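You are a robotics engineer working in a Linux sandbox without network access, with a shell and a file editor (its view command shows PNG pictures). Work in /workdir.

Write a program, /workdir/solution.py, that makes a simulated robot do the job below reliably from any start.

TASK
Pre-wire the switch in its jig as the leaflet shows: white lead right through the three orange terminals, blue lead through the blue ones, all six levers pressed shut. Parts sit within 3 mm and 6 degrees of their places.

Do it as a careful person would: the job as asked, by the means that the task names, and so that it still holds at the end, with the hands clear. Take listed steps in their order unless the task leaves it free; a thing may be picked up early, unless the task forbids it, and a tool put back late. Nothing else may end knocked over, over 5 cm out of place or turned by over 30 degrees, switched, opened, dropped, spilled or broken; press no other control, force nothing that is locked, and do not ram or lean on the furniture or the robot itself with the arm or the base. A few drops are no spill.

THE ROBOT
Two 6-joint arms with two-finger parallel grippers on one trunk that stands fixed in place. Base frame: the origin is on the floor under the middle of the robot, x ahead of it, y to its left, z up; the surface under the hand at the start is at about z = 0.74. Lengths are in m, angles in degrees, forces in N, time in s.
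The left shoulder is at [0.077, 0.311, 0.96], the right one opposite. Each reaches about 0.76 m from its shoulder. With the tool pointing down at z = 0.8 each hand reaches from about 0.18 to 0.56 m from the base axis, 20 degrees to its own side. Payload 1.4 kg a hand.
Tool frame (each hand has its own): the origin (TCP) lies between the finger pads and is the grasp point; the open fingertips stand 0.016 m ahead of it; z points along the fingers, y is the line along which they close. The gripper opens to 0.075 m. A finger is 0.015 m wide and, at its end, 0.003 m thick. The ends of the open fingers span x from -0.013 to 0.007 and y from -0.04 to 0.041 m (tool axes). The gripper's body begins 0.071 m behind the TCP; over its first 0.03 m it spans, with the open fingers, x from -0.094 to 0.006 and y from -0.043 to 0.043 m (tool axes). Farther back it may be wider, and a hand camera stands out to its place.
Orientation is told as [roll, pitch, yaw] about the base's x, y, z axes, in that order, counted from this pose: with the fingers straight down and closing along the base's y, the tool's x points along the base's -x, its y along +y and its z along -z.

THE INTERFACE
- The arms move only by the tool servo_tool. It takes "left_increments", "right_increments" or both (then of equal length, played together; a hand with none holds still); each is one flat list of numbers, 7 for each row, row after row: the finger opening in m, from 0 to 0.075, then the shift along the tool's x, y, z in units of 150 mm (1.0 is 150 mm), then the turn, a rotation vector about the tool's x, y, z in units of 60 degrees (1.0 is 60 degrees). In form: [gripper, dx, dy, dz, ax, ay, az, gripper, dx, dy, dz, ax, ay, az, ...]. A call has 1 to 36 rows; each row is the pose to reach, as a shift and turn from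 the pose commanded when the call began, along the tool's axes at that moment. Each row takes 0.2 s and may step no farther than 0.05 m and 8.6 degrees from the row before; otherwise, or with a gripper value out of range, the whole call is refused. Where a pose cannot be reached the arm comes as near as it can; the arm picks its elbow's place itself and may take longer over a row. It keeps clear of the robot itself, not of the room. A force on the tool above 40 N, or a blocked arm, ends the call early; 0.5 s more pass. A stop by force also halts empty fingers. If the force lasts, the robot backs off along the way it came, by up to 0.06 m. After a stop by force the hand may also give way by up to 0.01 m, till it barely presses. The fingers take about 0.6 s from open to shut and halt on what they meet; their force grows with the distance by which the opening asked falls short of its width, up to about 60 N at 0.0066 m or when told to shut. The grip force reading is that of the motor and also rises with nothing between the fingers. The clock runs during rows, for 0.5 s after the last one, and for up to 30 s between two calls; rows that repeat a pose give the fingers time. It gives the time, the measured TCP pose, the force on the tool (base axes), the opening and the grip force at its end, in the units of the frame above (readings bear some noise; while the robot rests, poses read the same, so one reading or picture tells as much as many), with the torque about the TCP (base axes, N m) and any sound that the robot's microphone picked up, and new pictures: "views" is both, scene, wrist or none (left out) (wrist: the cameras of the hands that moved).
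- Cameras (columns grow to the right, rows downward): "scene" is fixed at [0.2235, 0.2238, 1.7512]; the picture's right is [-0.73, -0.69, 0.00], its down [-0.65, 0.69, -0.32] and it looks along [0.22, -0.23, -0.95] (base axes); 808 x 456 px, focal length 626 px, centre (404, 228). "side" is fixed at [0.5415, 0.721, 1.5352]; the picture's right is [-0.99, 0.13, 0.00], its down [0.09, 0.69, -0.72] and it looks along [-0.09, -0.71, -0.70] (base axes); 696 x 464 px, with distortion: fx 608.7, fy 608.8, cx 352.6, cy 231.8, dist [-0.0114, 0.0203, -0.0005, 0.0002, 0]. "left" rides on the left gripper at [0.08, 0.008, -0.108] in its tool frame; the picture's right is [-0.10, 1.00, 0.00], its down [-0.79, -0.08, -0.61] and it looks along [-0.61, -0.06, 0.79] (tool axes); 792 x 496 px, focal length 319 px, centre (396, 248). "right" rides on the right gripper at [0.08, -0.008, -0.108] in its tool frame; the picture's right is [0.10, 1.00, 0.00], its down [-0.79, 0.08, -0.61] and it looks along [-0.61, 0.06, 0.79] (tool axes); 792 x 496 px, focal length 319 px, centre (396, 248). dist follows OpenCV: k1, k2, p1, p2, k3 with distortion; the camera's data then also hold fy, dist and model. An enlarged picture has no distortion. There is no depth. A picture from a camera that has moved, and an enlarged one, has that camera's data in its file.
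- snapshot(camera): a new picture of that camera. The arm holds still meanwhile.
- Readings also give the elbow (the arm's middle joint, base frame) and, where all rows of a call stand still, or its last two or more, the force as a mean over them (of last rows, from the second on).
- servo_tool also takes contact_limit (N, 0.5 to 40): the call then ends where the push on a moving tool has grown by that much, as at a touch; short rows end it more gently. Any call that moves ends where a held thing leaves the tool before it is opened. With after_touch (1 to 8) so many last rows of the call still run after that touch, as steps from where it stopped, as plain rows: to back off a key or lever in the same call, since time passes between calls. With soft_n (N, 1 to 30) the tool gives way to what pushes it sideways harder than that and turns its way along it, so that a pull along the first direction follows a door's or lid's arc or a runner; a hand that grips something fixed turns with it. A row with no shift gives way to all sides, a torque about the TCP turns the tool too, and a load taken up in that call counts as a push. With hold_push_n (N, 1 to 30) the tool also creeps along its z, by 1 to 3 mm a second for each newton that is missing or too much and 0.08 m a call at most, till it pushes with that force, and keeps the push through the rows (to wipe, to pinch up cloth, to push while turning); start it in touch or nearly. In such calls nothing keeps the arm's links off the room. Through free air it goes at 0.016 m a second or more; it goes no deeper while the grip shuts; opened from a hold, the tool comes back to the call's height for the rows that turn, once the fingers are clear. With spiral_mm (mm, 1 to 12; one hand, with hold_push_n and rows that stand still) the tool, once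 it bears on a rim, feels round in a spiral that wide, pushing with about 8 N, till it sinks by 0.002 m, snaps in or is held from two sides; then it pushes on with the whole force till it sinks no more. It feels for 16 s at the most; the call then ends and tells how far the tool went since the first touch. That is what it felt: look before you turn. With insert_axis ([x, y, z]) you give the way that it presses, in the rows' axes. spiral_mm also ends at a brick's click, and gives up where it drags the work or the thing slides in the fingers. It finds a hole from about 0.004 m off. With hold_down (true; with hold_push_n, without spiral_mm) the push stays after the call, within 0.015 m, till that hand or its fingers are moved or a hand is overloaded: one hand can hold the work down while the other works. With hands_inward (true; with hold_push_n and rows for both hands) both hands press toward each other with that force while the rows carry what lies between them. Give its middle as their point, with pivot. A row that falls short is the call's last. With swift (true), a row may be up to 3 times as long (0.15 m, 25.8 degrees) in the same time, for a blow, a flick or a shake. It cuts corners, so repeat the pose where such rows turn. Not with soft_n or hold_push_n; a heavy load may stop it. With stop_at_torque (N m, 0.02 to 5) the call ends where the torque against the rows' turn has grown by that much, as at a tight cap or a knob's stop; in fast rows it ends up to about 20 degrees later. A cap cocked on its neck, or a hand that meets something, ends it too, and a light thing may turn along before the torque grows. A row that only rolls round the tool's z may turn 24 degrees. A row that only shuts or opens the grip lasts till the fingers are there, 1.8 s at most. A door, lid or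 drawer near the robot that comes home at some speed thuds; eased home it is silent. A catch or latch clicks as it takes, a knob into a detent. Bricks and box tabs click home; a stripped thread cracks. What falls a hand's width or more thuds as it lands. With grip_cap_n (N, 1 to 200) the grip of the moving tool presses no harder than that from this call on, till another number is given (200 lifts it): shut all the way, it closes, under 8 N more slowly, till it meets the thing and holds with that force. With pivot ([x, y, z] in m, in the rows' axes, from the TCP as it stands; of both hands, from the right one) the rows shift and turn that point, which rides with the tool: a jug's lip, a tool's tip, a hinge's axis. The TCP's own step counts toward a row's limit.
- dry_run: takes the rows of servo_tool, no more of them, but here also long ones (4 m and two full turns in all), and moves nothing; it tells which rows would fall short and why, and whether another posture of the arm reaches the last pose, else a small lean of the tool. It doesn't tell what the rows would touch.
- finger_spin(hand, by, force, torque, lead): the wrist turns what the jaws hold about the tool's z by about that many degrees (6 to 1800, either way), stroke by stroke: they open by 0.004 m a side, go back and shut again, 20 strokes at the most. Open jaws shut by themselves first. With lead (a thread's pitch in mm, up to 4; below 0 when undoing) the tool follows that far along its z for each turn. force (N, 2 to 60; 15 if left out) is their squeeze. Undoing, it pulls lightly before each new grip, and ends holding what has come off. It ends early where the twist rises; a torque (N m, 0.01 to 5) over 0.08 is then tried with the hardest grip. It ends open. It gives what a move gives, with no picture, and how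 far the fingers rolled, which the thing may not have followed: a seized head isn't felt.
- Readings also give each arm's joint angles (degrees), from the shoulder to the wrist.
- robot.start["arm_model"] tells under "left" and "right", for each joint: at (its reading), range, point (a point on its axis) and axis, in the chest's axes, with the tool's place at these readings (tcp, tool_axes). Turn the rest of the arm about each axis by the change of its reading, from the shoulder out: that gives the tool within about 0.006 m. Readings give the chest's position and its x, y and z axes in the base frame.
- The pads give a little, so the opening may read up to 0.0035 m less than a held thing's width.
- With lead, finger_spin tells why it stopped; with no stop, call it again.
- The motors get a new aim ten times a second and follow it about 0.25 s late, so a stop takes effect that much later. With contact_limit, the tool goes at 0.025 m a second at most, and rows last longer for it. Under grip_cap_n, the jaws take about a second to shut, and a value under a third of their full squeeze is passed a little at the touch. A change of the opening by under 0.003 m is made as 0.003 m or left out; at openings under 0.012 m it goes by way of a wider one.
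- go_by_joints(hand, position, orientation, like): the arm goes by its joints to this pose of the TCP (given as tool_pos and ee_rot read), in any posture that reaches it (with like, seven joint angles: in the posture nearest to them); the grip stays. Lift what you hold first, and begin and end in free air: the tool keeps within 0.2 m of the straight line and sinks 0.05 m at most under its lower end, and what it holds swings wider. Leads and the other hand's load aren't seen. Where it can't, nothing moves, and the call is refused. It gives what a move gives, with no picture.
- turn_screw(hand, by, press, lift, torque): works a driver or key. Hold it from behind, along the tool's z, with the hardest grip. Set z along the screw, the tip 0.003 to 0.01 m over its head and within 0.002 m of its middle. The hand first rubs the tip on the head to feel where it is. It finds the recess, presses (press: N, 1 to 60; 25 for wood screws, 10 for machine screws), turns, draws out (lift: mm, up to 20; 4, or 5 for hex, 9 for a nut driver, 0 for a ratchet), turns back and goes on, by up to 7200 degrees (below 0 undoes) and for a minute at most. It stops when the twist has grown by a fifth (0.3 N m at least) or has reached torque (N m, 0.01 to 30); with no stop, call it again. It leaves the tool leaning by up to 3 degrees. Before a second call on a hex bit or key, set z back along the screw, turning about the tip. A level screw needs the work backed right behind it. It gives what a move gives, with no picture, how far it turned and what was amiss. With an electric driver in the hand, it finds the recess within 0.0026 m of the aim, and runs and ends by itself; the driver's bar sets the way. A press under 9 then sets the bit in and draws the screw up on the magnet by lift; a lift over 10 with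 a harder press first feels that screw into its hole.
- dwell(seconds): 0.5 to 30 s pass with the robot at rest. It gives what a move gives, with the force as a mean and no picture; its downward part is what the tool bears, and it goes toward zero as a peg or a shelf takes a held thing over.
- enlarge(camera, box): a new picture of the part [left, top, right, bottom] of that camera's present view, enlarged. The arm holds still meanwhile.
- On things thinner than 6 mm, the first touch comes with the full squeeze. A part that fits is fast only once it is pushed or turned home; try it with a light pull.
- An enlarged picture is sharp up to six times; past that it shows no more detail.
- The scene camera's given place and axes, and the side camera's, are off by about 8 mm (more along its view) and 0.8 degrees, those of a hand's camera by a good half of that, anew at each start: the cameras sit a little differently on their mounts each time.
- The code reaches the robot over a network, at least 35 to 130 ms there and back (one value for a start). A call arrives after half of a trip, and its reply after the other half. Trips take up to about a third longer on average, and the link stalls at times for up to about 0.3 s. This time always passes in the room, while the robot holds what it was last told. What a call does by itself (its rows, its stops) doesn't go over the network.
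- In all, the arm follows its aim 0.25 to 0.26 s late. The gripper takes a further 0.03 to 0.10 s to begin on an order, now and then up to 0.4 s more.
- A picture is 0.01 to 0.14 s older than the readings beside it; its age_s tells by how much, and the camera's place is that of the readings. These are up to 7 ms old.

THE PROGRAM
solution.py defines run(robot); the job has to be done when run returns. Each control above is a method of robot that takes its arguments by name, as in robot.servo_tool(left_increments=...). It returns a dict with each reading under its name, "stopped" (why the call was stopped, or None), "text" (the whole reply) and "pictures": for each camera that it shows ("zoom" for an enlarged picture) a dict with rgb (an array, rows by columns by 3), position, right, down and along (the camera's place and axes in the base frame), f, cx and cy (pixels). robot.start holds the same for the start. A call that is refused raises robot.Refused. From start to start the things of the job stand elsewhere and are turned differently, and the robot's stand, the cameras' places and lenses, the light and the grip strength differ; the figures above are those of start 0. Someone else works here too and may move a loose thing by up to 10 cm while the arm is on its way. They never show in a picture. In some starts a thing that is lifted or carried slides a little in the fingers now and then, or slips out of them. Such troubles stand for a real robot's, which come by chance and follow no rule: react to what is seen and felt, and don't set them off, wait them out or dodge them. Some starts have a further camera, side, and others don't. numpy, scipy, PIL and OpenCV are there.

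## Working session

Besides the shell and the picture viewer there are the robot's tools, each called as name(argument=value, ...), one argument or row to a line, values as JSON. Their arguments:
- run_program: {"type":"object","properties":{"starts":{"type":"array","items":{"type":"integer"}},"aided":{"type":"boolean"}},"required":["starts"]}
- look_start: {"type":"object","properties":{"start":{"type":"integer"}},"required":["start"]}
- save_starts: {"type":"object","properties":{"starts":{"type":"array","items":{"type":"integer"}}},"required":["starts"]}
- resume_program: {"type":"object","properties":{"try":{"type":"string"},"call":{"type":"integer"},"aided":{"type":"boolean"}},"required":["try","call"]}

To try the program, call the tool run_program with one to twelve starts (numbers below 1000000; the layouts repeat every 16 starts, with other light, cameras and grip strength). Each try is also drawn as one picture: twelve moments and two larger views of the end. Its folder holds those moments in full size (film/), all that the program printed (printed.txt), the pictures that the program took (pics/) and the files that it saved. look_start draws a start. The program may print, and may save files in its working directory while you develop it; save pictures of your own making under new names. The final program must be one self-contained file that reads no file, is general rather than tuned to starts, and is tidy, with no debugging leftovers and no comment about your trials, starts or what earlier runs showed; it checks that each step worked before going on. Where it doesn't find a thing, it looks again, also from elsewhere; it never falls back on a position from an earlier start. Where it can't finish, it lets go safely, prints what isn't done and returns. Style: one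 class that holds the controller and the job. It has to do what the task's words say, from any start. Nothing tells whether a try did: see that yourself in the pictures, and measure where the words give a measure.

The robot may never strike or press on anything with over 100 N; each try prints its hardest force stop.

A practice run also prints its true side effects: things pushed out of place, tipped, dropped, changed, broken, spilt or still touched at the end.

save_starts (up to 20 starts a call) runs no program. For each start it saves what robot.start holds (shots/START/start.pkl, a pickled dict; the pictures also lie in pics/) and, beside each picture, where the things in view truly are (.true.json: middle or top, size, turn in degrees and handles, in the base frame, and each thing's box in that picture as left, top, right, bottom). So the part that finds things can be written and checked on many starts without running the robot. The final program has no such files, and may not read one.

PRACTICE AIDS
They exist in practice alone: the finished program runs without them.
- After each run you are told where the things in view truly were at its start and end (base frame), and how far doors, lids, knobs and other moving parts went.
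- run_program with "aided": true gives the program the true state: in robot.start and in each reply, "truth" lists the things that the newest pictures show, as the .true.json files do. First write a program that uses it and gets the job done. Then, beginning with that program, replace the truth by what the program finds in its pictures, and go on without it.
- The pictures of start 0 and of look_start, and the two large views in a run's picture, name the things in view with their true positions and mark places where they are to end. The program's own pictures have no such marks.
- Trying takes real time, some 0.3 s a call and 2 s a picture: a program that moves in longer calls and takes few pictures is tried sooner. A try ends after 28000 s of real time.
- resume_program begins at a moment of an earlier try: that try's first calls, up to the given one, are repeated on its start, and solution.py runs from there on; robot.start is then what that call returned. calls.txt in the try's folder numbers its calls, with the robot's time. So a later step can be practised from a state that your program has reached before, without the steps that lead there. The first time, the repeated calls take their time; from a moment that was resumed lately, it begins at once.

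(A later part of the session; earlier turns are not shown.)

run_program(
  starts=[520,521,522,523,524,525,526,527],
)

```text
start 520: the program ran to its end; ended at 529 s after 302 calls; force stops 0; side effects: none; picture: runs/063_start520/film.png
truly, at the start (base frame, m): lever-terminal switch middle [0.496, 0.293, 0.754], turned 73.0 degrees; white bridge lead middle [0.502, -0.09, 0.765], turned -90.0 degrees; blue bridge lead middle [0.458, -0.09, 0.765], turned -90.0 degrees; grey bell push module middle [0.47, 0.49, 0.757], turned -90.0 degrees; white socket module middle [0.47, 0.435, 0.757], turned -90.0 degrees; cream switch module middle [0.47, 0.38, 0.757], turned -90.0 degrees; first orange terminal lever middle [0.493, 0.315, 0.776], turned to 60.0 degrees (shut 0.0, open 60.0); second orange terminal lever middle [0.487, 0.296, 0.776], turned to 60.0 degrees (shut 0.0, open 60.0); red pigtail middle [0.561, 0.484, 0.788], turned -90.0 degrees; brown pigtail middle [0.561, 0.453, 0.788], turned -90.0 degrees; third orange terminal lever middle [0.481, 0.277, 0.776], turned to 60.0 degrees (shut 0.0, open 60.0); white pigtail middle [0.562, 0.418, 0.788], turned -90.0 degrees; first blue terminal lever middle [0.511, 0.309, 0.776], turned to 60.0 degrees (shut 0.0, open 60.0); second blue terminal lever middle [0.505, 0.291, 0.776], turned to 60.0 degrees (shut 0.0, open 60.0); third blue terminal lever middle [0.499, 0.272, 0.776], turned to 60.0 degrees (shut 0.0, open 60.0); blue pigtail middle [0.597, 0.484, 0.788], turned -90.0 degrees
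truly, at the end (base frame, m): lever-terminal switch middle [0.526, 0.101, 0.772], turned -90.0 degrees; white bridge lead middle [0.536, 0.07, 0.781], turned -91.0 degrees; blue bridge lead middle [0.515, 0.07, 0.781], turned -90.0 degrees; white socket module middle [0.47, 0.435, 0.757], turned -90.0 degrees; grey bell push module middle [0.47, 0.49, 0.757], turned -90.0 degrees; cream switch module middle [0.47, 0.38, 0.757], turned -90.0 degrees; brown pigtail middle [0.561, 0.453, 0.788], turned -90.0 degrees; red pigtail middle [0.561, 0.484, 0.788], turned -90.0 degrees; white pigtail middle [0.562, 0.418, 0.788], turned -90.0 degrees; green pigtail middle [0.597, 0.45, 0.788], turned -90.0 degrees; blue pigtail middle [0.597, 0.484, 0.788], turned -90.0 degrees; black pigtail middle [0.598, 0.418, 0.788], turned -90.0 degrees; yellow pigtail middle [0.598, 0.386, 0.788], turned -90.0 degrees
truly, parts that move: first orange terminal lever turns from 0 (shut) to 60 (open) degrees: 60 at the start, 0 to 60 on the way, -0 at the end; second orange terminal lever turns from 0 (shut) to 60 (open) degrees: 60 at the start, 0 to 60 on the way, -0 at the end; third orange terminal lever turns from 0 (shut) to 60 (open) degrees: 60 at the start, 0 to 60 on the way, 0 at the end; first blue terminal lever turns from 0 (shut) to 60 (open) degrees: 60 at the start, 0 to 60 on the way, 0 at the end; second blue terminal lever turns from 0 (shut) to 60 (open) degrees: 60 at the start, 0 to 60 on the way, 0 at the end; third blue terminal lever turns from 0 (shut) to 60 (open) degrees: 60 at the start, 0 to 60 on the way, 0 at the end
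Mishap: the left hand fell short
Mishap: the left hand fell short

start 521: the program ran to its end; ended at 437 s after 258 calls; force stops 0; side effects: none; picture: runs/063_start521/film.png
truly, at the start (base frame, m): lever-terminal switch middle [0.502, 0.3, 0.754], turned 178.0 degrees; white bridge lead middle [0.452, -0.09, 0.765], turned -90.0 degrees; blue bridge lead middle [0.408, -0.09, 0.765], turned -90.0 degrees; grey bell push module middle [0.42, 0.49, 0.757], turned -90.0 degrees; white socket module middle [0.42, 0.435, 0.757], turned -90.0 degrees; cream switch module middle [0.42, 0.38, 0.757], turned -90.0 degrees; red pigtail middle [0.511, 0.484, 0.788], turned -90.0 degrees; brown pigtail middle [0.512, 0.452, 0.788], turned -90.0 degrees; white pigtail middle [0.512, 0.418, 0.788], turned -90.0 degrees; first blue terminal lever middle [0.482, 0.31, 0.776], turned to 60.0 degrees (shut 0.0, open 60.0); blue pigtail middle [0.547, 0.483, 0.788], turned -90.0 degrees; green pigtail middle [0.547, 0.45, 0.788], turned -90.0 degrees; first orange terminal lever middle [0.482, 0.291, 0.776], turned to 60.0 degrees (shut 0.0, open 60.0); black pigtail middle [0.548, 0.418, 0.788], turned -90.0 degrees; second blue terminal lever middle [0.502, 0.309, 0.776], turned to 60.0 degrees (shut 0.0, open 60.0); yellow pigtail middle [0.548, 0.386, 0.788], turned -90.0 degrees
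truly, at the end (base frame, m): lever-terminal switch middle [0.475, 0.1, 0.772], turned -90.0 degrees; white bridge lead middle [0.486, 0.07, 0.781], turned -91.0 degrees; blue bridge lead middle [0.465, 0.07, 0.781], turned -90.0 degrees; white socket module middle [0.42, 0.435, 0.757], turned -90.0 degrees; grey bell push module middle [0.42, 0.49, 0.757], turned -90.0 degrees; cream switch module middle [0.42, 0.38, 0.757], turned -90.0 degrees; brown pigtail middle [0.512, 0.452, 0.788], turned -90.0 degrees; red pigtail middle [0.511, 0.484, 0.788], turned -90.0 degrees; white pigtail middle [0.512, 0.418, 0.788], turned -90.0 degrees; green pigtail middle [0.547, 0.45, 0.788], turned -90.0 degrees; blue pigtail middle [0.547, 0.483, 0.788], turned -90.0 degrees; black pigtail middle [0.548, 0.418, 0.788], turned -90.0 degrees; yellow pigtail middle [0.548, 0.386, 0.788], turned -90.0 degrees; third blue terminal lever middle [0.462, 0.12, 0.787], turned to 0.0 degrees (shut 0.0, open 60.0); third orange terminal lever middle [0.489, 0.12, 0.787], turned to 0.0 degrees (shut 0.0, open 60.0); second blue terminal lever middle [0.462, 0.1, 0.787], turned to 0.0 degrees (shut 0.0, open 60.0)
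truly, parts that move: first blue terminal lever turns from 0 (shut) to 60 (open) degrees: 60 at the start, 0 to 60 on the way, 0 at the end; first orange terminal lever turns from 0 (shut) to 60 (open) degrees: 60 at the start, 0 to 60 on the way, -0 at the end; second blue terminal lever turns from 0 (shut) to 60 (open) degrees: 60 at the start, 0 to 60 on the way, 0 at the end; second orange terminal lever turns from 0 (shut) to 60 (open) degrees: 60 at the start, 0 to 60 on the way, -0 at the end; third orange terminal lever turns from 0 (shut) to 60 (open) degrees: 60 at the start, 0 to 60 on the way, 0 at the end; third blue terminal lever turns from 0 (shut) to 60 (open) degrees: 60 at the start, 0 to 60 on the way, 0 at the end
Mishap: the switch lies badly in the fingers

start 522: the program ran to its end; ended at 381 s after 234 calls; force stops 0; side effects: none; picture: runs/063_start522/film.png
truly, at the start (base frame, m): lever-terminal switch middle [0.56, 0.191, 0.754], turned -117.0 degrees; white bridge lead middle [0.452, -0.19, 0.765], turned -90.0 degrees; blue bridge lead middle [0.408, -0.19, 0.765], turned -90.0 degrees; grey bell push module middle [0.42, 0.39, 0.757], turned -90.0 degrees; white socket module middle [0.42, 0.335, 0.757], turned -90.0 degrees; red pigtail middle [0.511, 0.384, 0.788], turned -90.0 degrees; cream switch module middle [0.42, 0.28, 0.757], turned -90.0 degrees; brown pigtail middle [0.512, 0.352, 0.788], turned -90.0 degrees; white pigtail middle [0.512, 0.318, 0.788], turned -90.0 degrees; blue pigtail middle [0.547, 0.383, 0.788], turned -90.0 degrees; green pigtail middle [0.547, 0.35, 0.788], turned -90.0 degrees; black pigtail middle [0.548, 0.318, 0.788], turned -90.0 degrees; yellow pigtail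 middle [0.548, 0.286, 0.788], turned -90.0 degrees; white face plate middle [0.44, 0.705, 0.757], turned -90.0 degrees; triple switch leaflet middle [0.676, -0.122, 0.873], turned -87.0 degrees; third blue terminal lever middle [0.56, 0.213, 0.776], turned to 60.0 degrees (shut 0.0, open 60.0)
truly, at the end (base frame, m): lever-terminal switch middle [0.475, 0.0, 0.772], turned -90.0 degrees; white bridge lead middle [0.486, -0.031, 0.781], turned -90.0 degrees; blue bridge lead middle [0.464, -0.031, 0.781], turned -90.0 degrees; grey bell push module middle [0.42, 0.39, 0.757], turned -90.0 degrees; white socket module middle [0.42, 0.335, 0.757], turned -90.0 degrees; cream switch module middle [0.42, 0.28, 0.757], turned -90.0 degrees; red pigtail middle [0.511, 0.384, 0.788], turned -90.0 degrees; brown pigtail middle [0.512, 0.352, 0.788], turned -90.0 degrees; white pigtail middle [0.512, 0.318, 0.788], turned -90.0 degrees; blue pigtail middle [0.547, 0.383, 0.788], turned -90.0 degrees; green pigtail middle [0.547, 0.35, 0.788], turned -90.0 degrees; black pigtail middle [0.548, 0.318, 0.788], turned -90.0 degrees; first blue terminal lever middle [0.461, -0.019, 0.787], turned to 0.0 degrees (shut 0.0, open 60.0); white face plate middle [0.44, 0.705, 0.757], turned -90.0 degrees; yellow pigtail middle [0.548, 0.286, 0.788], turned -90.0 degrees; first orange terminal lever middle [0.489, -0.019, 0.787], turned to -0.0 degrees (shut 0.0, open 60.0)
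truly, parts that move: third blue terminal lever turns from 0 (shut) to 60 (open) degrees: 60 at the start, 0 to 60 on the way, 0 at the end; second blue terminal lever turns from 0 (shut) to 60 (open) degrees: 60 at the start, 0 to 60 on the way, 0 at the end; first blue terminal lever turns from 0 (shut) to 60 (open) degrees: 60 at the start, 0 to 60 on the way, 0 at the end; first orange terminal lever turns from 0 (shut) to 60 (open) degrees: 60 at the start, 0 to 60 on the way, -0 at the end; second orange terminal lever turns from 0 (shut) to 60 (open) degrees: 60 at the start, 0 to 60 on the way, -0 at the end; third orange terminal lever turns from 0 (shut) to 60 (open) degrees: 60 at the start, 0 to 60 on the way, -0 at the end

start 523: the program ran to its end; ended at 386 s after 230 calls; force stops 0; side effects: none; picture: runs/063_start523/film.png
truly, at the start (base frame, m): lever-terminal switch middle [0.395, 0.198, 0.754], turned 13.0 degrees; white bridge lead middle [0.452, -0.19, 0.765], turned -90.0 degrees; blue bridge lead middle [0.408, -0.19, 0.765], turned -90.0 degrees; grey bell push module middle [0.42, 0.39, 0.757], turned -90.0 degrees; white socket module middle [0.42, 0.335, 0.757], turned -90.0 degrees; red pigtail middle [0.511, 0.384, 0.788], turned -90.0 degrees; cream switch module middle [0.42, 0.28, 0.757], turned -90.0 degrees; brown pigtail middle [0.512, 0.352, 0.788], turned -90.0 degrees; white pigtail middle [0.512, 0.318, 0.788], turned -90.0 degrees; third orange terminal lever middle [0.374, 0.203, 0.776], turned to 60.0 degrees (shut 0.0, open 60.0); second orange terminal lever middle [0.393, 0.207, 0.776], turned to 60.0 degrees (shut 0.0, open 60.0); first orange terminal lever middle [0.412,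 0.211, 0.776], turned to 60.0 degrees (shut 0.0, open 60.0); blue pigtail middle [0.547, 0.383, 0.788], turned -90.0 degrees; third blue terminal lever middle [0.378, 0.184, 0.776], turned to 60.0 degrees (shut 0.0, open 60.0); green pigtail middle [0.547, 0.35, 0.788], turned -90.0 degrees; second blue terminal lever middle [0.397, 0.188, 0.776], turned to 60.0 degrees (shut 0.0, open 60.0)
truly, at the end (base frame, m): lever-terminal switch middle [0.476, 0.0, 0.772], turned -90.0 degrees; white bridge lead middle [0.486, -0.03, 0.781], turned -91.0 degrees; blue bridge lead middle [0.464, -0.03, 0.781], turned -90.0 degrees; grey bell push module middle [0.42, 0.39, 0.757], turned -90.0 degrees; white socket module middle [0.42, 0.335, 0.757], turned -90.0 degrees; cream switch module middle [0.42, 0.28, 0.757], turned -90.0 degrees; red pigtail middle [0.511, 0.384, 0.788], turned -90.0 degrees; brown pigtail middle [0.512, 0.352, 0.788], turned -90.0 degrees; white pigtail middle [0.512, 0.318, 0.788], turned -90.0 degrees; blue pigtail middle [0.547, 0.383, 0.788], turned -90.0 degrees; green pigtail middle [0.547, 0.35, 0.788], turned -90.0 degrees; black pigtail middle [0.548, 0.318, 0.788], turned -90.0 degrees; yellow pigtail middle [0.548, 0.286, 0.788], turned -90.0 degrees; white face plate middle [0.44, 0.705, 0.757], turned -90.0 degrees; first blue terminal lever middle [0.462, -0.019, 0.787], turned to 0.0 degrees (shut 0.0, open 60.0); first orange terminal lever middle [0.489, -0.019, 0.787], turned to -0.0 degrees (shut 0.0, open 60.0)
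truly, parts that move: third orange terminal lever turns from 0 (shut) to 60 (open) degrees: 60 at the start, 0 to 60 on the way, 0 at the end; second orange terminal lever turns from 0 (shut) to 60 (open) degrees: 60 at the start, 0 to 60 on the way, -0 at the end; first orange terminal lever turns from 0 (shut) to 60 (open) degrees: 60 at the start, 0 to 60 on the way, -0 at the end; third blue terminal lever turns from 0 (shut) to 60 (open) degrees: 60 at the start, 0 to 60 on the way, 0 at the end; second blue terminal lever turns from 0 (shut) to 60 (open) degrees: 60 at the start, 0 to 60 on the way, 0 at the end; first blue terminal lever turns from 0 (shut) to 60 (open) degrees: 60 at the start, 0 to 60 on the way, 0 at the end

start 524: the program ran to its end; ended at 437 s after 256 calls; force stops 0; side effects: none; picture: runs/063_start524/film.png
truly, at the start (base frame, m): lever-terminal switch middle [0.46, 0.137, 0.754], turned 90.0 degrees; white bridge lead middle [0.452, -0.24, 0.765], turned -90.0 degrees; blue bridge lead middle [0.408, -0.24, 0.765], turned -90.0 degrees; third orange terminal lever middle [0.45, 0.117, 0.776], turned to 60.0 degrees (shut 0.0, open 60.0); second orange terminal lever middle [0.45, 0.137, 0.776], turned to 60.0 degrees (shut 0.0, open 60.0); third blue terminal lever middle [0.469, 0.117, 0.776], turned to 60.0 degrees (shut 0.0, open 60.0); first orange terminal lever middle [0.45, 0.156, 0.776], turned to 60.0 degrees (shut 0.0, open 60.0); second blue terminal lever middle [0.469, 0.137, 0.776], turned to 60.0 degrees (shut 0.0, open 60.0); first blue terminal lever middle [0.469, 0.156, 0.776], turned to 60.0 degrees (shut 0.0, open 60.0); cream switch module middle [0.42, 0.23, 0.757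], turned -90.0 degrees; white socket module middle [0.42, 0.285, 0.757], turned -90.0 degrees; white pigtail middle [0.512, 0.268, 0.788], turned -90.0 degrees; yellow pigtail middle [0.548, 0.236, 0.788], turned -90.0 degrees; grey bell push module middle [0.42, 0.34, 0.757], turned -90.0 degrees; brown pigtail middle [0.512, 0.302, 0.788], turned -90.0 degrees; black pigtail middle [0.548, 0.268, 0.788], turned -90.0 degrees
truly, at the end (base frame, m): lever-terminal switch middle [0.476, -0.05, 0.772], turned -90.0 degrees; white bridge lead middle [0.486, -0.081, 0.781], turned -90.0 degrees; blue bridge lead middle [0.464, -0.081, 0.781], turned -91.0 degrees; grey bell push module middle [0.42, 0.34, 0.757], turned -90.0 degrees; white socket module middle [0.42, 0.285, 0.757], turned -90.0 degrees; red pigtail middle [0.511, 0.334, 0.788], turned -90.0 degrees; cream switch module middle [0.42, 0.23, 0.757], turned -90.0 degrees; brown pigtail middle [0.512, 0.302, 0.788], turned -90.0 degrees; first blue terminal lever middle [0.462, -0.07, 0.787], turned to 0.0 degrees (shut 0.0, open 60.0); blue pigtail middle [0.547, 0.333, 0.788], turned -90.0 degrees; white pigtail middle [0.512, 0.268, 0.788], turned -90.0 degrees; second blue terminal lever middle [0.462, -0.05, 0.787], turned to 0.0 degrees (shut 0.0, open 60.0); first orange terminal lever middle [0.489, -0.07, 0.787], turned to -0.0 degrees (shut 0.0, open 60.0); green pigtail middle [0.547, 0.3, 0.788], turned -90.0 degrees; third blue terminal lever middle [0.462, -0.031, 0.787], turned to 0.0 degrees (shut 0.0, open 60.0); second orange terminal lever middle [0.489, -0.05, 0.787], turned to -0.0 degrees (shut 0.0, open 60.0)
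truly, parts that move: third orange terminal lever turns from 0 (shut) to 60 (open) degrees: 60 at the start, 0 to 60 on the way, -0 at the end; second orange terminal lever turns from 0 (shut) to 60 (open) degrees: 60 at the start, 0 to 60 on the way, -0 at the end; third blue terminal lever turns from 0 (shut) to 60 (open) degrees: 60 at the start, 0 to 60 on the way, 0 at the end; first orange terminal lever turns from 0 (shut) to 60 (open) degrees: 60 at the start, 0 to 60 on the way, -0 at the end; second blue terminal lever turns from 0 (shut) to 60 (open) degrees: 60 at the start, 0 to 60 on the way, 0 at the end; first blue terminal lever turns from 0 (shut) to 60 (open) degrees: 60 at the start, 0 to 60 on the way, 0 at the end

start 525: the program ran to its end; ended at 462 s after 271 calls; force stops 0; side effects: none; picture: runs/063_start525/film.png
truly, at the start (base frame, m): lever-terminal switch middle [0.453, 0.077, 0.754], turned -141.0 degrees; white bridge lead middle [0.502, -0.24, 0.765], turned -90.0 degrees; blue bridge lead middle [0.458, -0.24, 0.765], turned -90.0 degrees; grey bell push module middle [0.47, 0.34, 0.757], turned -90.0 degrees; white socket module middle [0.47, 0.285, 0.757], turned -90.0 degrees; red pigtail middle [0.561, 0.334, 0.788], turned -90.0 degrees; cream switch module middle [0.47, 0.23, 0.757], turned -90.0 degrees; brown pigtail middle [0.562, 0.302, 0.788], turned -90.0 degrees; white pigtail middle [0.562, 0.268, 0.788], turned -90.0 degrees; blue pigtail middle [0.597, 0.333, 0.788], turned -90.0 degrees; green pigtail middle [0.597, 0.3, 0.788], turned -90.0 degrees; white face plate middle [0.49, 0.655, 0.757], turned -90.0 degrees; black pigtail middle [0.598, 0.268, 0.788], turned -90.0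 degrees; yellow pigtail middle [0.598, 0.236, 0.788], turned -90.0 degrees; third blue terminal lever middle [0.462, 0.097, 0.776], turned to 60.0 degrees (shut 0.0, open 60.0); second blue terminal lever middle [0.447, 0.084, 0.776], turned to 60.0 degrees (shut 0.0, open 60.0)
truly, at the end (base frame, m): lever-terminal switch middle [0.525, -0.051, 0.772], turned -90.0 degrees; white bridge lead middle [0.536, -0.081, 0.781], turned -90.0 degrees; blue bridge lead middle [0.514, -0.081, 0.781], turned -90.0 degrees; grey bell push module middle [0.47, 0.34, 0.757], turned -90.0 degrees; white socket module middle [0.47, 0.285, 0.757], turned -90.0 degrees; cream switch module middle [0.47, 0.23, 0.757], turned -90.0 degrees; red pigtail middle [0.561, 0.334, 0.788], turned -90.0 degrees; white face plate middle [0.49, 0.655, 0.757], turned -90.0 degrees; first blue terminal lever middle [0.512, -0.07, 0.787], turned to -0.0 degrees (shut 0.0, open 60.0); brown pigtail middle [0.562, 0.302, 0.788], turned -90.0 degrees; second blue terminal lever middle [0.512, -0.051, 0.787], turned to 0.0 degrees (shut 0.0, open 60.0); first orange terminal lever middle [0.539, -0.07, 0.787], turned to -0.0 degrees (shut 0.0, open 60.0); white pigtail middle [0.562, 0.268, 0.788], turned -90.0 degrees; third blue terminal lever middle [0.512, -0.031, 0.787], turned to 0.0 degrees (shut 0.0, open 60.0); blue pigtail middle [0.597, 0.333, 0.788], turned -90.0 degrees; second orange terminal lever middle [0.539, -0.051, 0.787], turned to -0.0 degrees (shut 0.0, open 60.0)
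truly, parts that move: third blue terminal lever turns from 0 (shut) to 60 (open) degrees: 60 at the start, 0 to 60 on the way, 0 at the end; second blue terminal lever turns from 0 (shut) to 60 (open) degrees: 60 at the start, 0 to 60 on the way, 0 at the end; first orange terminal lever turns from 0 (shut) to 60 (open) degrees: 60 at the start, 0 to 60 on the way, -0 at the end; first blue terminal lever turns from 0 (shut) to 60 (open) degrees: 60 at the start, 0 to 60 on the way, -0 at the end; second orange terminal lever turns from 0 (shut) to 60 (open) degrees: 60 at the start, 0 to 60 on the way, -0 at the end; third orange terminal lever turns from 0 (shut) to 60 (open) degrees: 60 at the start, 0 to 60 on the way, -0 at the end

start 526: the program ran to its end; ended at 456 s after 257 calls; force stops 0; side effects: none; picture: runs/063_start526/film.png
truly, at the start (base frame, m): lever-terminal switch middle [0.451, 0.183, 0.754], turned 111.0 degrees; white bridge lead middle [0.452, -0.19, 0.765], turned -90.0 degrees; blue bridge lead middle [0.408, -0.19, 0.765], turned -90.0 degrees; grey bell push module middle [0.42, 0.39, 0.757], turned -90.0 degrees; white socket module middle [0.42, 0.335, 0.757], turned -90.0 degrees; red pigtail middle [0.511, 0.384, 0.788], turned -90.0 degrees; cream switch module middle [0.42, 0.28, 0.757], turned -90.0 degrees; brown pigtail middle [0.512, 0.352, 0.788], turned -90.0 degrees; white pigtail middle [0.512, 0.318, 0.788], turned -90.0 degrees; blue pigtail middle [0.547, 0.383, 0.788], turned -90.0 degrees; green pigtail middle [0.547, 0.35, 0.788], turned -90.0 degrees; first orange terminal lever middle [0.435, 0.197, 0.776], turned to 60.0 degrees (shut 0.0, open 60.0); black pigtail middle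 [0.548, 0.318, 0.788], turned -90.0 degrees; first blue terminal lever middle [0.453, 0.204, 0.776], turned to 60.0 degrees (shut 0.0, open 60.0); yellow pigtail middle [0.548, 0.286, 0.788], turned -90.0 degrees; second orange terminal lever middle [0.442, 0.179, 0.776], turned to 60.0 degrees (shut 0.0, open 60.0)
truly, at the end (base frame, m): lever-terminal switch middle [0.475, 0.0, 0.772], turned -91.0 degrees; white bridge lead middle [0.485, -0.03, 0.781], turned -92.0 degrees; blue bridge lead middle [0.463, -0.03, 0.781], turned -92.0 degrees; grey bell push module middle [0.42, 0.39, 0.757], turned -90.0 degrees; white socket module middle [0.42, 0.335, 0.757], turned -90.0 degrees; cream switch module middle [0.42, 0.28, 0.757], turned -90.0 degrees; red pigtail middle [0.511, 0.384, 0.788], turned -90.0 degrees; brown pigtail middle [0.512, 0.352, 0.788], turned -90.0 degrees; white pigtail middle [0.512, 0.318, 0.788], turned -90.0 degrees; blue pigtail middle [0.547, 0.383, 0.788], turned -90.0 degrees; green pigtail middle [0.547, 0.35, 0.788], turned -90.0 degrees; black pigtail middle [0.548, 0.318, 0.788], turned -90.0 degrees; white face plate middle [0.44, 0.705, 0.757], turned -90.0 degrees; yellow pigtail middle [0.548, 0.286, 0.788], turned -90.0 degrees; first blue terminal lever middle [0.461, -0.019, 0.787], turned to 0.0 degrees (shut 0.0, open 60.0); first orange terminal lever middle [0.488, -0.019, 0.787], turned to -0.0 degrees (shut 0.0, open 60.0)
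truly, parts that move: first orange terminal lever turns from 0 (shut) to 60 (open) degrees: 60 at the start, 0 to 60 on the way, -0 at the end; first blue terminal lever turns from 0 (shut) to 60 (open) degrees: 60 at the start, 0 to 60 on the way, 0 at the end; second orange terminal lever turns from 0 (shut) to 60 (open) degrees: 60 at the start, 0 to 60 on the way, -0 at the end; third orange terminal lever turns from 0 (shut) to 60 (open) degrees: 60 at the start, 0 to 60 on the way, 0 at the end; third blue terminal lever turns from 0 (shut) to 60 (open) degrees: 60 at the start, 0 to 60 on the way, 0 at the end; second blue terminal lever turns from 0 (shut) to 60 (open) degrees: 60 at the start, 0 to 60 on the way, 0 at the end

start 527: the program ran to its end; ended at 398 s after 240 calls; force stops 0; side effects: none; picture: runs/063_start527/film.png
truly, at the start (base frame, m): lever-terminal switch middle [0.505, 0.174, 0.754], turned -124.0 degrees; white bridge lead middle [0.502, -0.19, 0.765], turned -90.0 degrees; blue bridge lead middle [0.458, -0.19, 0.765], turned -90.0 degrees; grey bell push module middle [0.47, 0.39, 0.757], turned -90.0 degrees; white socket module middle [0.47, 0.335, 0.757], turned -90.0 degrees; cream switch module middle [0.47, 0.28, 0.757], turned -90.0 degrees; red pigtail middle [0.561, 0.384, 0.788], turned -90.0 degrees; brown pigtail middle [0.562, 0.353, 0.788], turned -90.0 degrees; white pigtail middle [0.562, 0.318, 0.788], turned -90.0 degrees; blue pigtail middle [0.597, 0.384, 0.788], turned -90.0 degrees; green pigtail middle [0.597, 0.35, 0.788], turned -90.0 degrees; third blue terminal lever middle [0.508, 0.195, 0.776], turned to 60.0 degrees (shut 0.0, open 60.0); black pigtail middle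 [0.598, 0.318, 0.788], turned -90.0 degrees; second blue terminal lever middle [0.497, 0.179, 0.776], turned to 60.0 degrees (shut 0.0, open 60.0); first blue terminal lever middle [0.486, 0.163, 0.776], turned to 60.0 degrees (shut 0.0, open 60.0); yellow pigtail middle [0.598, 0.286, 0.788], turned -90.0 degrees
truly, at the end (base frame, m): lever-terminal switch middle [0.524, 0.001, 0.772], turned -90.0 degrees; white bridge lead middle [0.535, -0.03, 0.781], turned -91.0 degrees; blue bridge lead middle [0.513, -0.03, 0.781], turned -91.0 degrees; grey bell push module middle [0.47, 0.39, 0.757], turned -90.0 degrees; white socket module middle [0.47, 0.335, 0.757], turned -90.0 degrees; cream switch module middle [0.47, 0.28, 0.757], turned -90.0 degrees; red pigtail middle [0.561, 0.384, 0.788], turned -90.0 degrees; brown pigtail middle [0.562, 0.353, 0.788], turned -90.0 degrees; white pigtail middle [0.562, 0.318, 0.788], turned -90.0 degrees; blue pigtail middle [0.597, 0.384, 0.788], turned -90.0 degrees; green pigtail middle [0.597, 0.35, 0.788], turned -90.0 degrees; white face plate middle [0.49, 0.705, 0.757], turned -90.0 degrees; first blue terminal lever middle [0.511, -0.019, 0.787], turned to 0.0 degrees (shut 0.0, open 60.0); black pigtail middle [0.598, 0.318, 0.788], turned -90.0 degrees; yellow pigtail middle [0.598, 0.286, 0.788], turned -90.0 degrees; second blue terminal lever middle [0.511, 0.001, 0.787], turned to 0.0 degrees (shut 0.0, open 60.0)
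truly, parts that move: third blue terminal lever turns from 0 (shut) to 60 (open) degrees: 60 at the start, 0 to 60 on the way, 0.2 at the end; second blue terminal lever turns from 0 (shut) to 60 (open) degrees: 60 at the start, 0 to 60 on the way, 0 at the end; first blue terminal lever turns from 0 (shut) to 60 (open) degrees: 60 at the start, 0 to 60 on the way, 0 at the end; first orange terminal lever turns from 0 (shut) to 60 (open) degrees: 60 at the start, 0 to 60 on the way, -0 at the end; second orange terminal lever turns from 0 (shut) to 60 (open) degrees: 60 at the start, 0 to 60 on the way, -0 at the end; third orange terminal lever turns from 0 (shut) to 60 (open) degrees: 60 at the start, 0 to 60 on the way, 0 at the end
```

```bash
cd /workdir && for s in 520 521 522 523 524 525 526 527; do echo "== $s"; cat runs/063_start$s/printed.txt; done; ls runs/063_start520; head -c 1500 runs/063_start520/calls.txt
```

```text
== 520
Mishap: the left hand fell short
Mishap: the left hand fell short
== 521
Mishap: the switch lies badly in the fingers
== 522
== 523
== 524
== 525
== 526
== 527
calls.txt
film
film.png
pics
printed.txt
solution.py
1 3.2 s servo_tool
2 4.0 s go_by_joints
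3 5.8 s servo_tool
4 6.6 s go_by_joints
5 7.6 s servo_tool
6 7.7 s enlarge
7 8.8 s servo_tool
8 8.9 s enlarge
9 9.0 s snapshot
10 9.6 s enlarge
11 10.8 s enlarge
12 11.3 s enlarge
13 12.3 s enlarge
14 13.1 s enlarge
15 19.4 s servo_tool
16 19.5 s enlarge
17 24.5 s servo_tool
18 29.5 s servo_tool
19 29.6 s enlarge
20 34.5 s servo_tool
21 34.6 s enlarge
22 34.8 s enlarge
23 35.0 s enlarge
24 35.1 s snapshot
25 36.3 s servo_tool
26 41.5 s servo_tool
27 41.6 s enlarge
28 44.0 s servo_tool
29 44.0 s enlarge
30 46.7 s servo_tool
31 50.7 s servo_tool
32 52.1 s servo_tool
33 54.1 s servo_tool
34 54.2 s enlarge
35 59.4 s servo_tool
36 62.0 s servo_tool
37 63.4 s servo_tool
38 63.5 s enlarge
39 65.6 s servo_tool
40 65.7 s enlarge
41 67.7 s servo_tool
42 70.1 s servo_tool
43 71.7 s servo_tool
44 74.1 s servo_tool
45 76.3 s servo_tool
46 77.7 s servo_tool
47 80.1 s servo_tool
48 80.2 s enlarge
49 85.5 s servo_tool
50 85.5 s enlarge
51 85.7 s enlarge
52 85.9 s enlarge
53 86.0 s snapshot
54 88.0 s servo_tool
55 92.6 s servo_tool
56 92.7 s enlarge
57 95.1 s servo_tool
58 95.2 s enlarge
59 98.0 s servo_tool
60 99.6 s servo_tool
61 100.6 s servo_tool
62 102.6 s servo_tool
63 105.4 s servo_tool
64 105.5 s enlarge
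65 109.6 s servo_tool
66 109.7 s enlarge
67 111.5 s servo_tool
68 113.9 s servo_tool
69 114.0 s enlarge
70 114.2 s enlarge
71 116.0 s servo_tool
72 118.4 s servo_tool
73 118.5 s enlarge
74 118.8 s enlarge
75 120.8 s servo_tool
76 120.8 s enlarge
```

View /workdir/runs/063_start520/film.png

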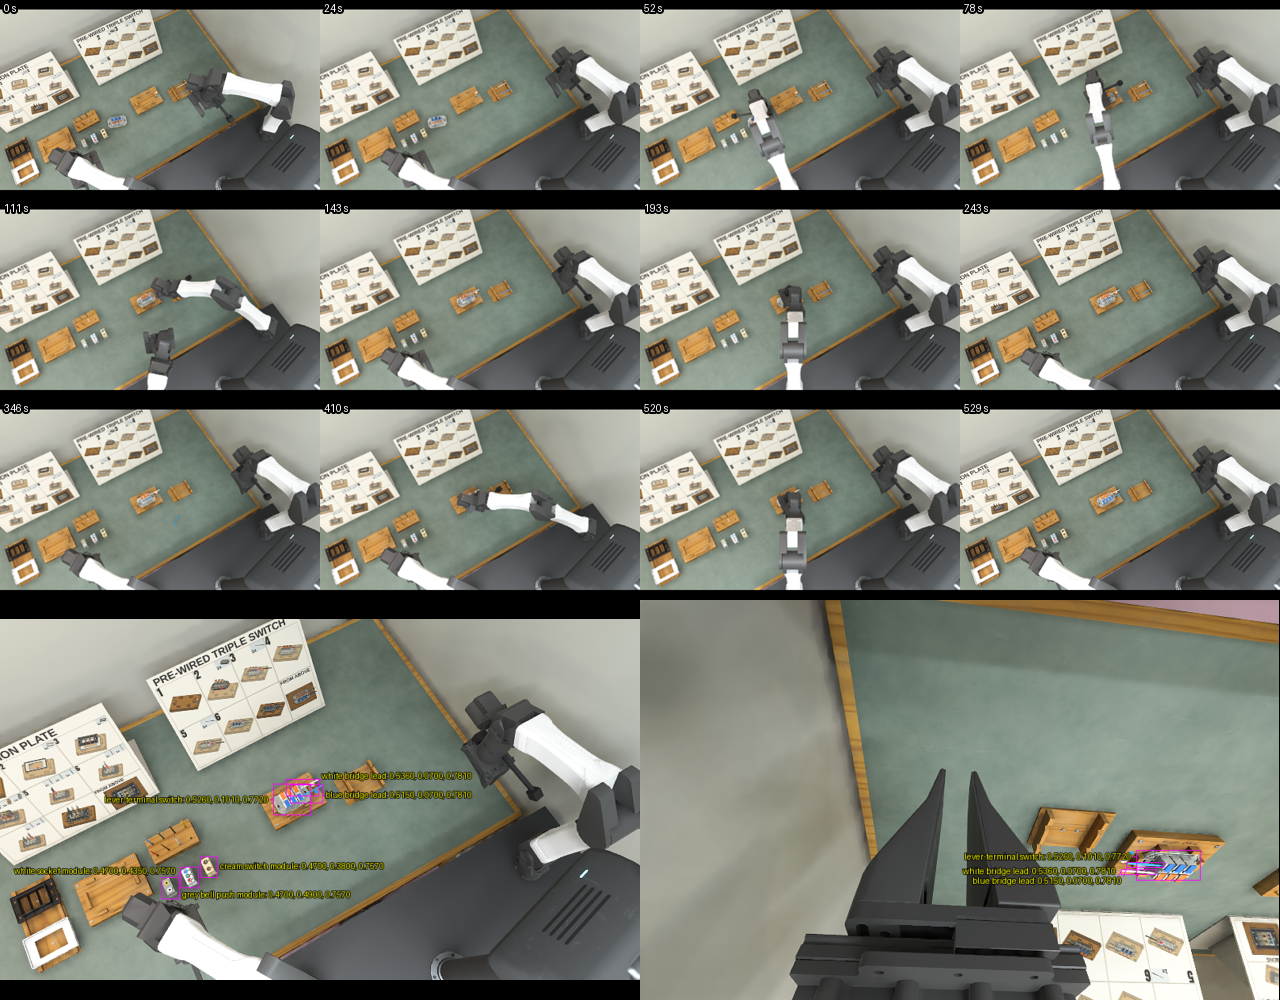

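```bash
cd /workdir && ls runs/063_start520/film; sed -n 125,230p runs/063_start520/calls.txt | tr '\n' ';'; echo; ls runs/063_start520/pics | tr '\n' ' ' | head -c 5000
```

```text
00_0s.png
01_24s.png
02_52s.png
03_78s.png
04_111s.png
05_143s.png
06_193s.png
07_243s.png
08_346s.png
09_410s.png
10_520s.png
11_529s.png
125 208.2 s servo_tool;126 210.0 s servo_tool;127 210.1 s enlarge;128 213.5 s servo_tool;129 215.9 s servo_tool;130 216.0 s enlarge;131 217.8 s servo_tool;132 220.2 s servo_tool;133 222.2 s servo_tool;134 223.6 s servo_tool;135 224.6 s servo_tool;136 232.2 s servo_tool;137 233.6 s servo_tool;138 235.4 s servo_tool;139 237.3 s servo_tool;140 237.4 s enlarge;141 242.6 s servo_tool;142 242.7 s enlarge;143 243.1 s enlarge;144 243.2 s enlarge;145 243.3 s snapshot;146 244.5 s servo_tool;147 249.1 s servo_tool;148 249.2 s enlarge;149 251.5 s servo_tool;150 251.6 s enlarge;151 254.1 s servo_tool;152 255.7 s servo_tool;153 256.7 s servo_tool;154 258.7 s servo_tool;155 261.3 s servo_tool;156 261.4 s enlarge;157 264.6 s servo_tool;158 268.0 s servo_tool;159 268.7 s go_by_joints;160 269.7 s servo_tool;161 277.4 s servo_tool;162 280.9 s servo_tool;163 282.1 s servo_tool;164 284.5 s servo_tool;165 284.5 s enlarge;166 289.3 s servo_tool;167 290.1 s go_by_joints;168 290.2 s enlarge;169 290.6 s enlarge;170 290.7 s enlarge;171 290.8 s snapshot;172 292.0 s servo_tool;173 296.6 s servo_tool;174 296.7 s enlarge;175 298.9 s servo_tool;176 298.9 s enlarge;177 301.6 s servo_tool;178 302.6 s servo_tool;179 308.4 s servo_tool;180 309.6 s servo_tool;181 311.8 s servo_tool;182 318.2 s servo_tool;183 318.3 s enlarge;184 321.8 s servo_tool;185 325.2 s servo_tool;186 326.0 s go_by_joints;187 326.9 s servo_tool;188 334.7 s servo_tool;189 337.5 s servo_tool;190 338.6 s servo_tool;191 341.0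 s servo_tool;192 341.1 s enlarge;193 345.9 s servo_tool;194 346.7 s go_by_joints;195 346.8 s enlarge;196 347.1 s enlarge;197 347.2 s enlarge;198 347.4 s snapshot;199 348.6 s servo_tool;200 353.2 s servo_tool;201 353.3 s enlarge;202 355.5 s servo_tool;203 355.6 s enlarge;204 358.3 s servo_tool;205 359.2 s servo_tool;206 365.0 s servo_tool;207 366.0 s servo_tool;208 368.2 s servo_tool;209 374.3 s servo_tool;210 374.4 s enlarge;211 378.4 s servo_tool;212 378.4 s enlarge;213 380.3 s servo_tool;214 382.7 s servo_tool;215 382.8 s enlarge;216 382.9 s enlarge;217 384.7 s servo_tool;218 387.1 s servo_tool;219 387.2 s enlarge;220 387.3 s enlarge;221 389.1 s servo_tool;222 391.5 s servo_tool;223 391.6 s enlarge;224 391.7 s enlarge;225 393.9 s servo_tool;226 394.0 s enlarge;227 394.1 s enlarge;228 396.3 s servo_tool;229 396.4 s enlarge;230 396.6 s enlarge;
000_left.json 000_left.png 000_right.json 000_right.png 000_scene.json 000_scene.png 000_side.json 000_side.png 007_zoom.json 007_zoom.png 009_zoom.json 009_zoom.png 010_scene.json 010_scene.png 011_zoom.json 011_zoom.png 012_zoom.json 012_zoom.png 013_zoom.json 013_zoom.png 014_zoom.json 014_zoom.png 015_zoom.json 015_zoom.png 018_zoom.json 018_zoom.png 023_zoom.json 023_zoom.png 026_zoom.json 026_zoom.png 027_zoom.json 027_zoom.png 028_zoom.json 028_zoom.png 029_scene.json 029_scene.png 033_zoom.json 033_zoom.png 035_zoom.json 035_zoom.png 042_zoom.json 042_zoom.png 047_zoom.json 047_zoom.png 050_zoom.json 050_zoom.png 060_zoom.json 060_zoom.png 063_zoom.json 063_zoom.png 064_zoom.json 064_zoom.png 065_zoom.json 065_zoom.png 066_scene.json 066_scene.png 070_zoom.json 070_zoom.png 072_zoom.json 072_zoom.png 080_zoom.json 080_zoom.png 082_zoom.json 082_zoom.png 086_zoom.json 086_zoom.png 087_zoom.json 087_zoom.png 091_zoom.json 091_zoom.png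 092_zoom.json 092_zoom.png 094_zoom.json 094_zoom.png 095_zoom.json 095_zoom.png 097_zoom.json 097_zoom.png 098_zoom.json 098_zoom.png 101_zoom.json 101_zoom.png 102_zoom.json 102_zoom.png 104_zoom.json 104_zoom.png 105_zoom.json 105_zoom.png 110_zoom.json 110_zoom.png 114_zoom.json 114_zoom.png 115_zoom.json 115_zoom.png 116_zoom.json 116_zoom.png 117_scene.json 117_scene.png 120_zoom.json 120_zoom.png 129_zoom.json 129_zoom.png 141_zoom.json 141_zoom.png 145_zoom.json 145_zoom.png 154_zoom.json 154_zoom.png 157_zoom.json 157_zoom.png 169_zoom.json 169_zoom.png 171_zoom.json 171_zoom.png 172_zoom.json 172_zoom.png 173_zoom.json 173_zoom.png 174_scene.json 174_scene.png 177_zoom.json 177_zoom.png 179_zoom.json 179_zoom.png 186_zoom.json 186_zoom.png 196_zoom.json 196_zoom.png 199_zoom.json 199_zoom.png 200_zoom.json 200_zoom.png 201_zoom.json 201_zoom.png 202_scene.json 202_scene.png 205_zoom.json 205_zoom.png 207_zoom.json 207_zoom.png 215_zoom.json 215_zoom.png 225_zoom.json 225_zoom.png 229_zoom.json 229_zoom.png 230_zoom.json 230_zoom.png 231_zoom.json 231_zoom.png 232_scene.json 232_scene.png 235_zoom.json 235_zoom.png 237_zoom.json 237_zoom.png 245_zoom.json 245_zoom.png 247_zoom.json 247_zoom.png 250_zoom.json 250_zoom.png 251_zoom.json 251_zoom.png 255_zoom.json 255_zoom.png 256_zoom.json 256_zoom.png 259_zoom.json 259_zoom.png 260_zoom.json 260_zoom.png 262_zoom.json 262_zoom.png 263_zoom.json 263_zoom.png 265_zoom.json 265_zoom.png 266_zoom.json 266_zoom.png 268_zoom.json 268_zoom.png 269_zoom.json 269_zoom.png 271_zoom.json 271_zoom.png 272_zoom.json 272_zoom.png 276_zoom.json 276_zoom.png 280_zoom.json 280_zoom.png 281_zoom.json 281_zoom.png 282_zoom.json 282_zoom.png 283_scene.json 283_scene.png 286_zoom.json 286_zoom.png 291_zoom.json 291_zoom.png 300_zoom.json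 300_zoom.png 303_zoom.json 303_zoom.png 312_zoom.json 312_zoom.png 315_zoom.json 315_zoom.png 324_zoom.json 324_zoom.png 327_zoom.json 327_zoom.png 338_zoom.json 338_zoom.png 340_zoom.json 340_zoom.png 341_zoom.json 341_zoom.png 342_zoom.json 342_zoom.png 343_scene.json 343_scene.png 
```

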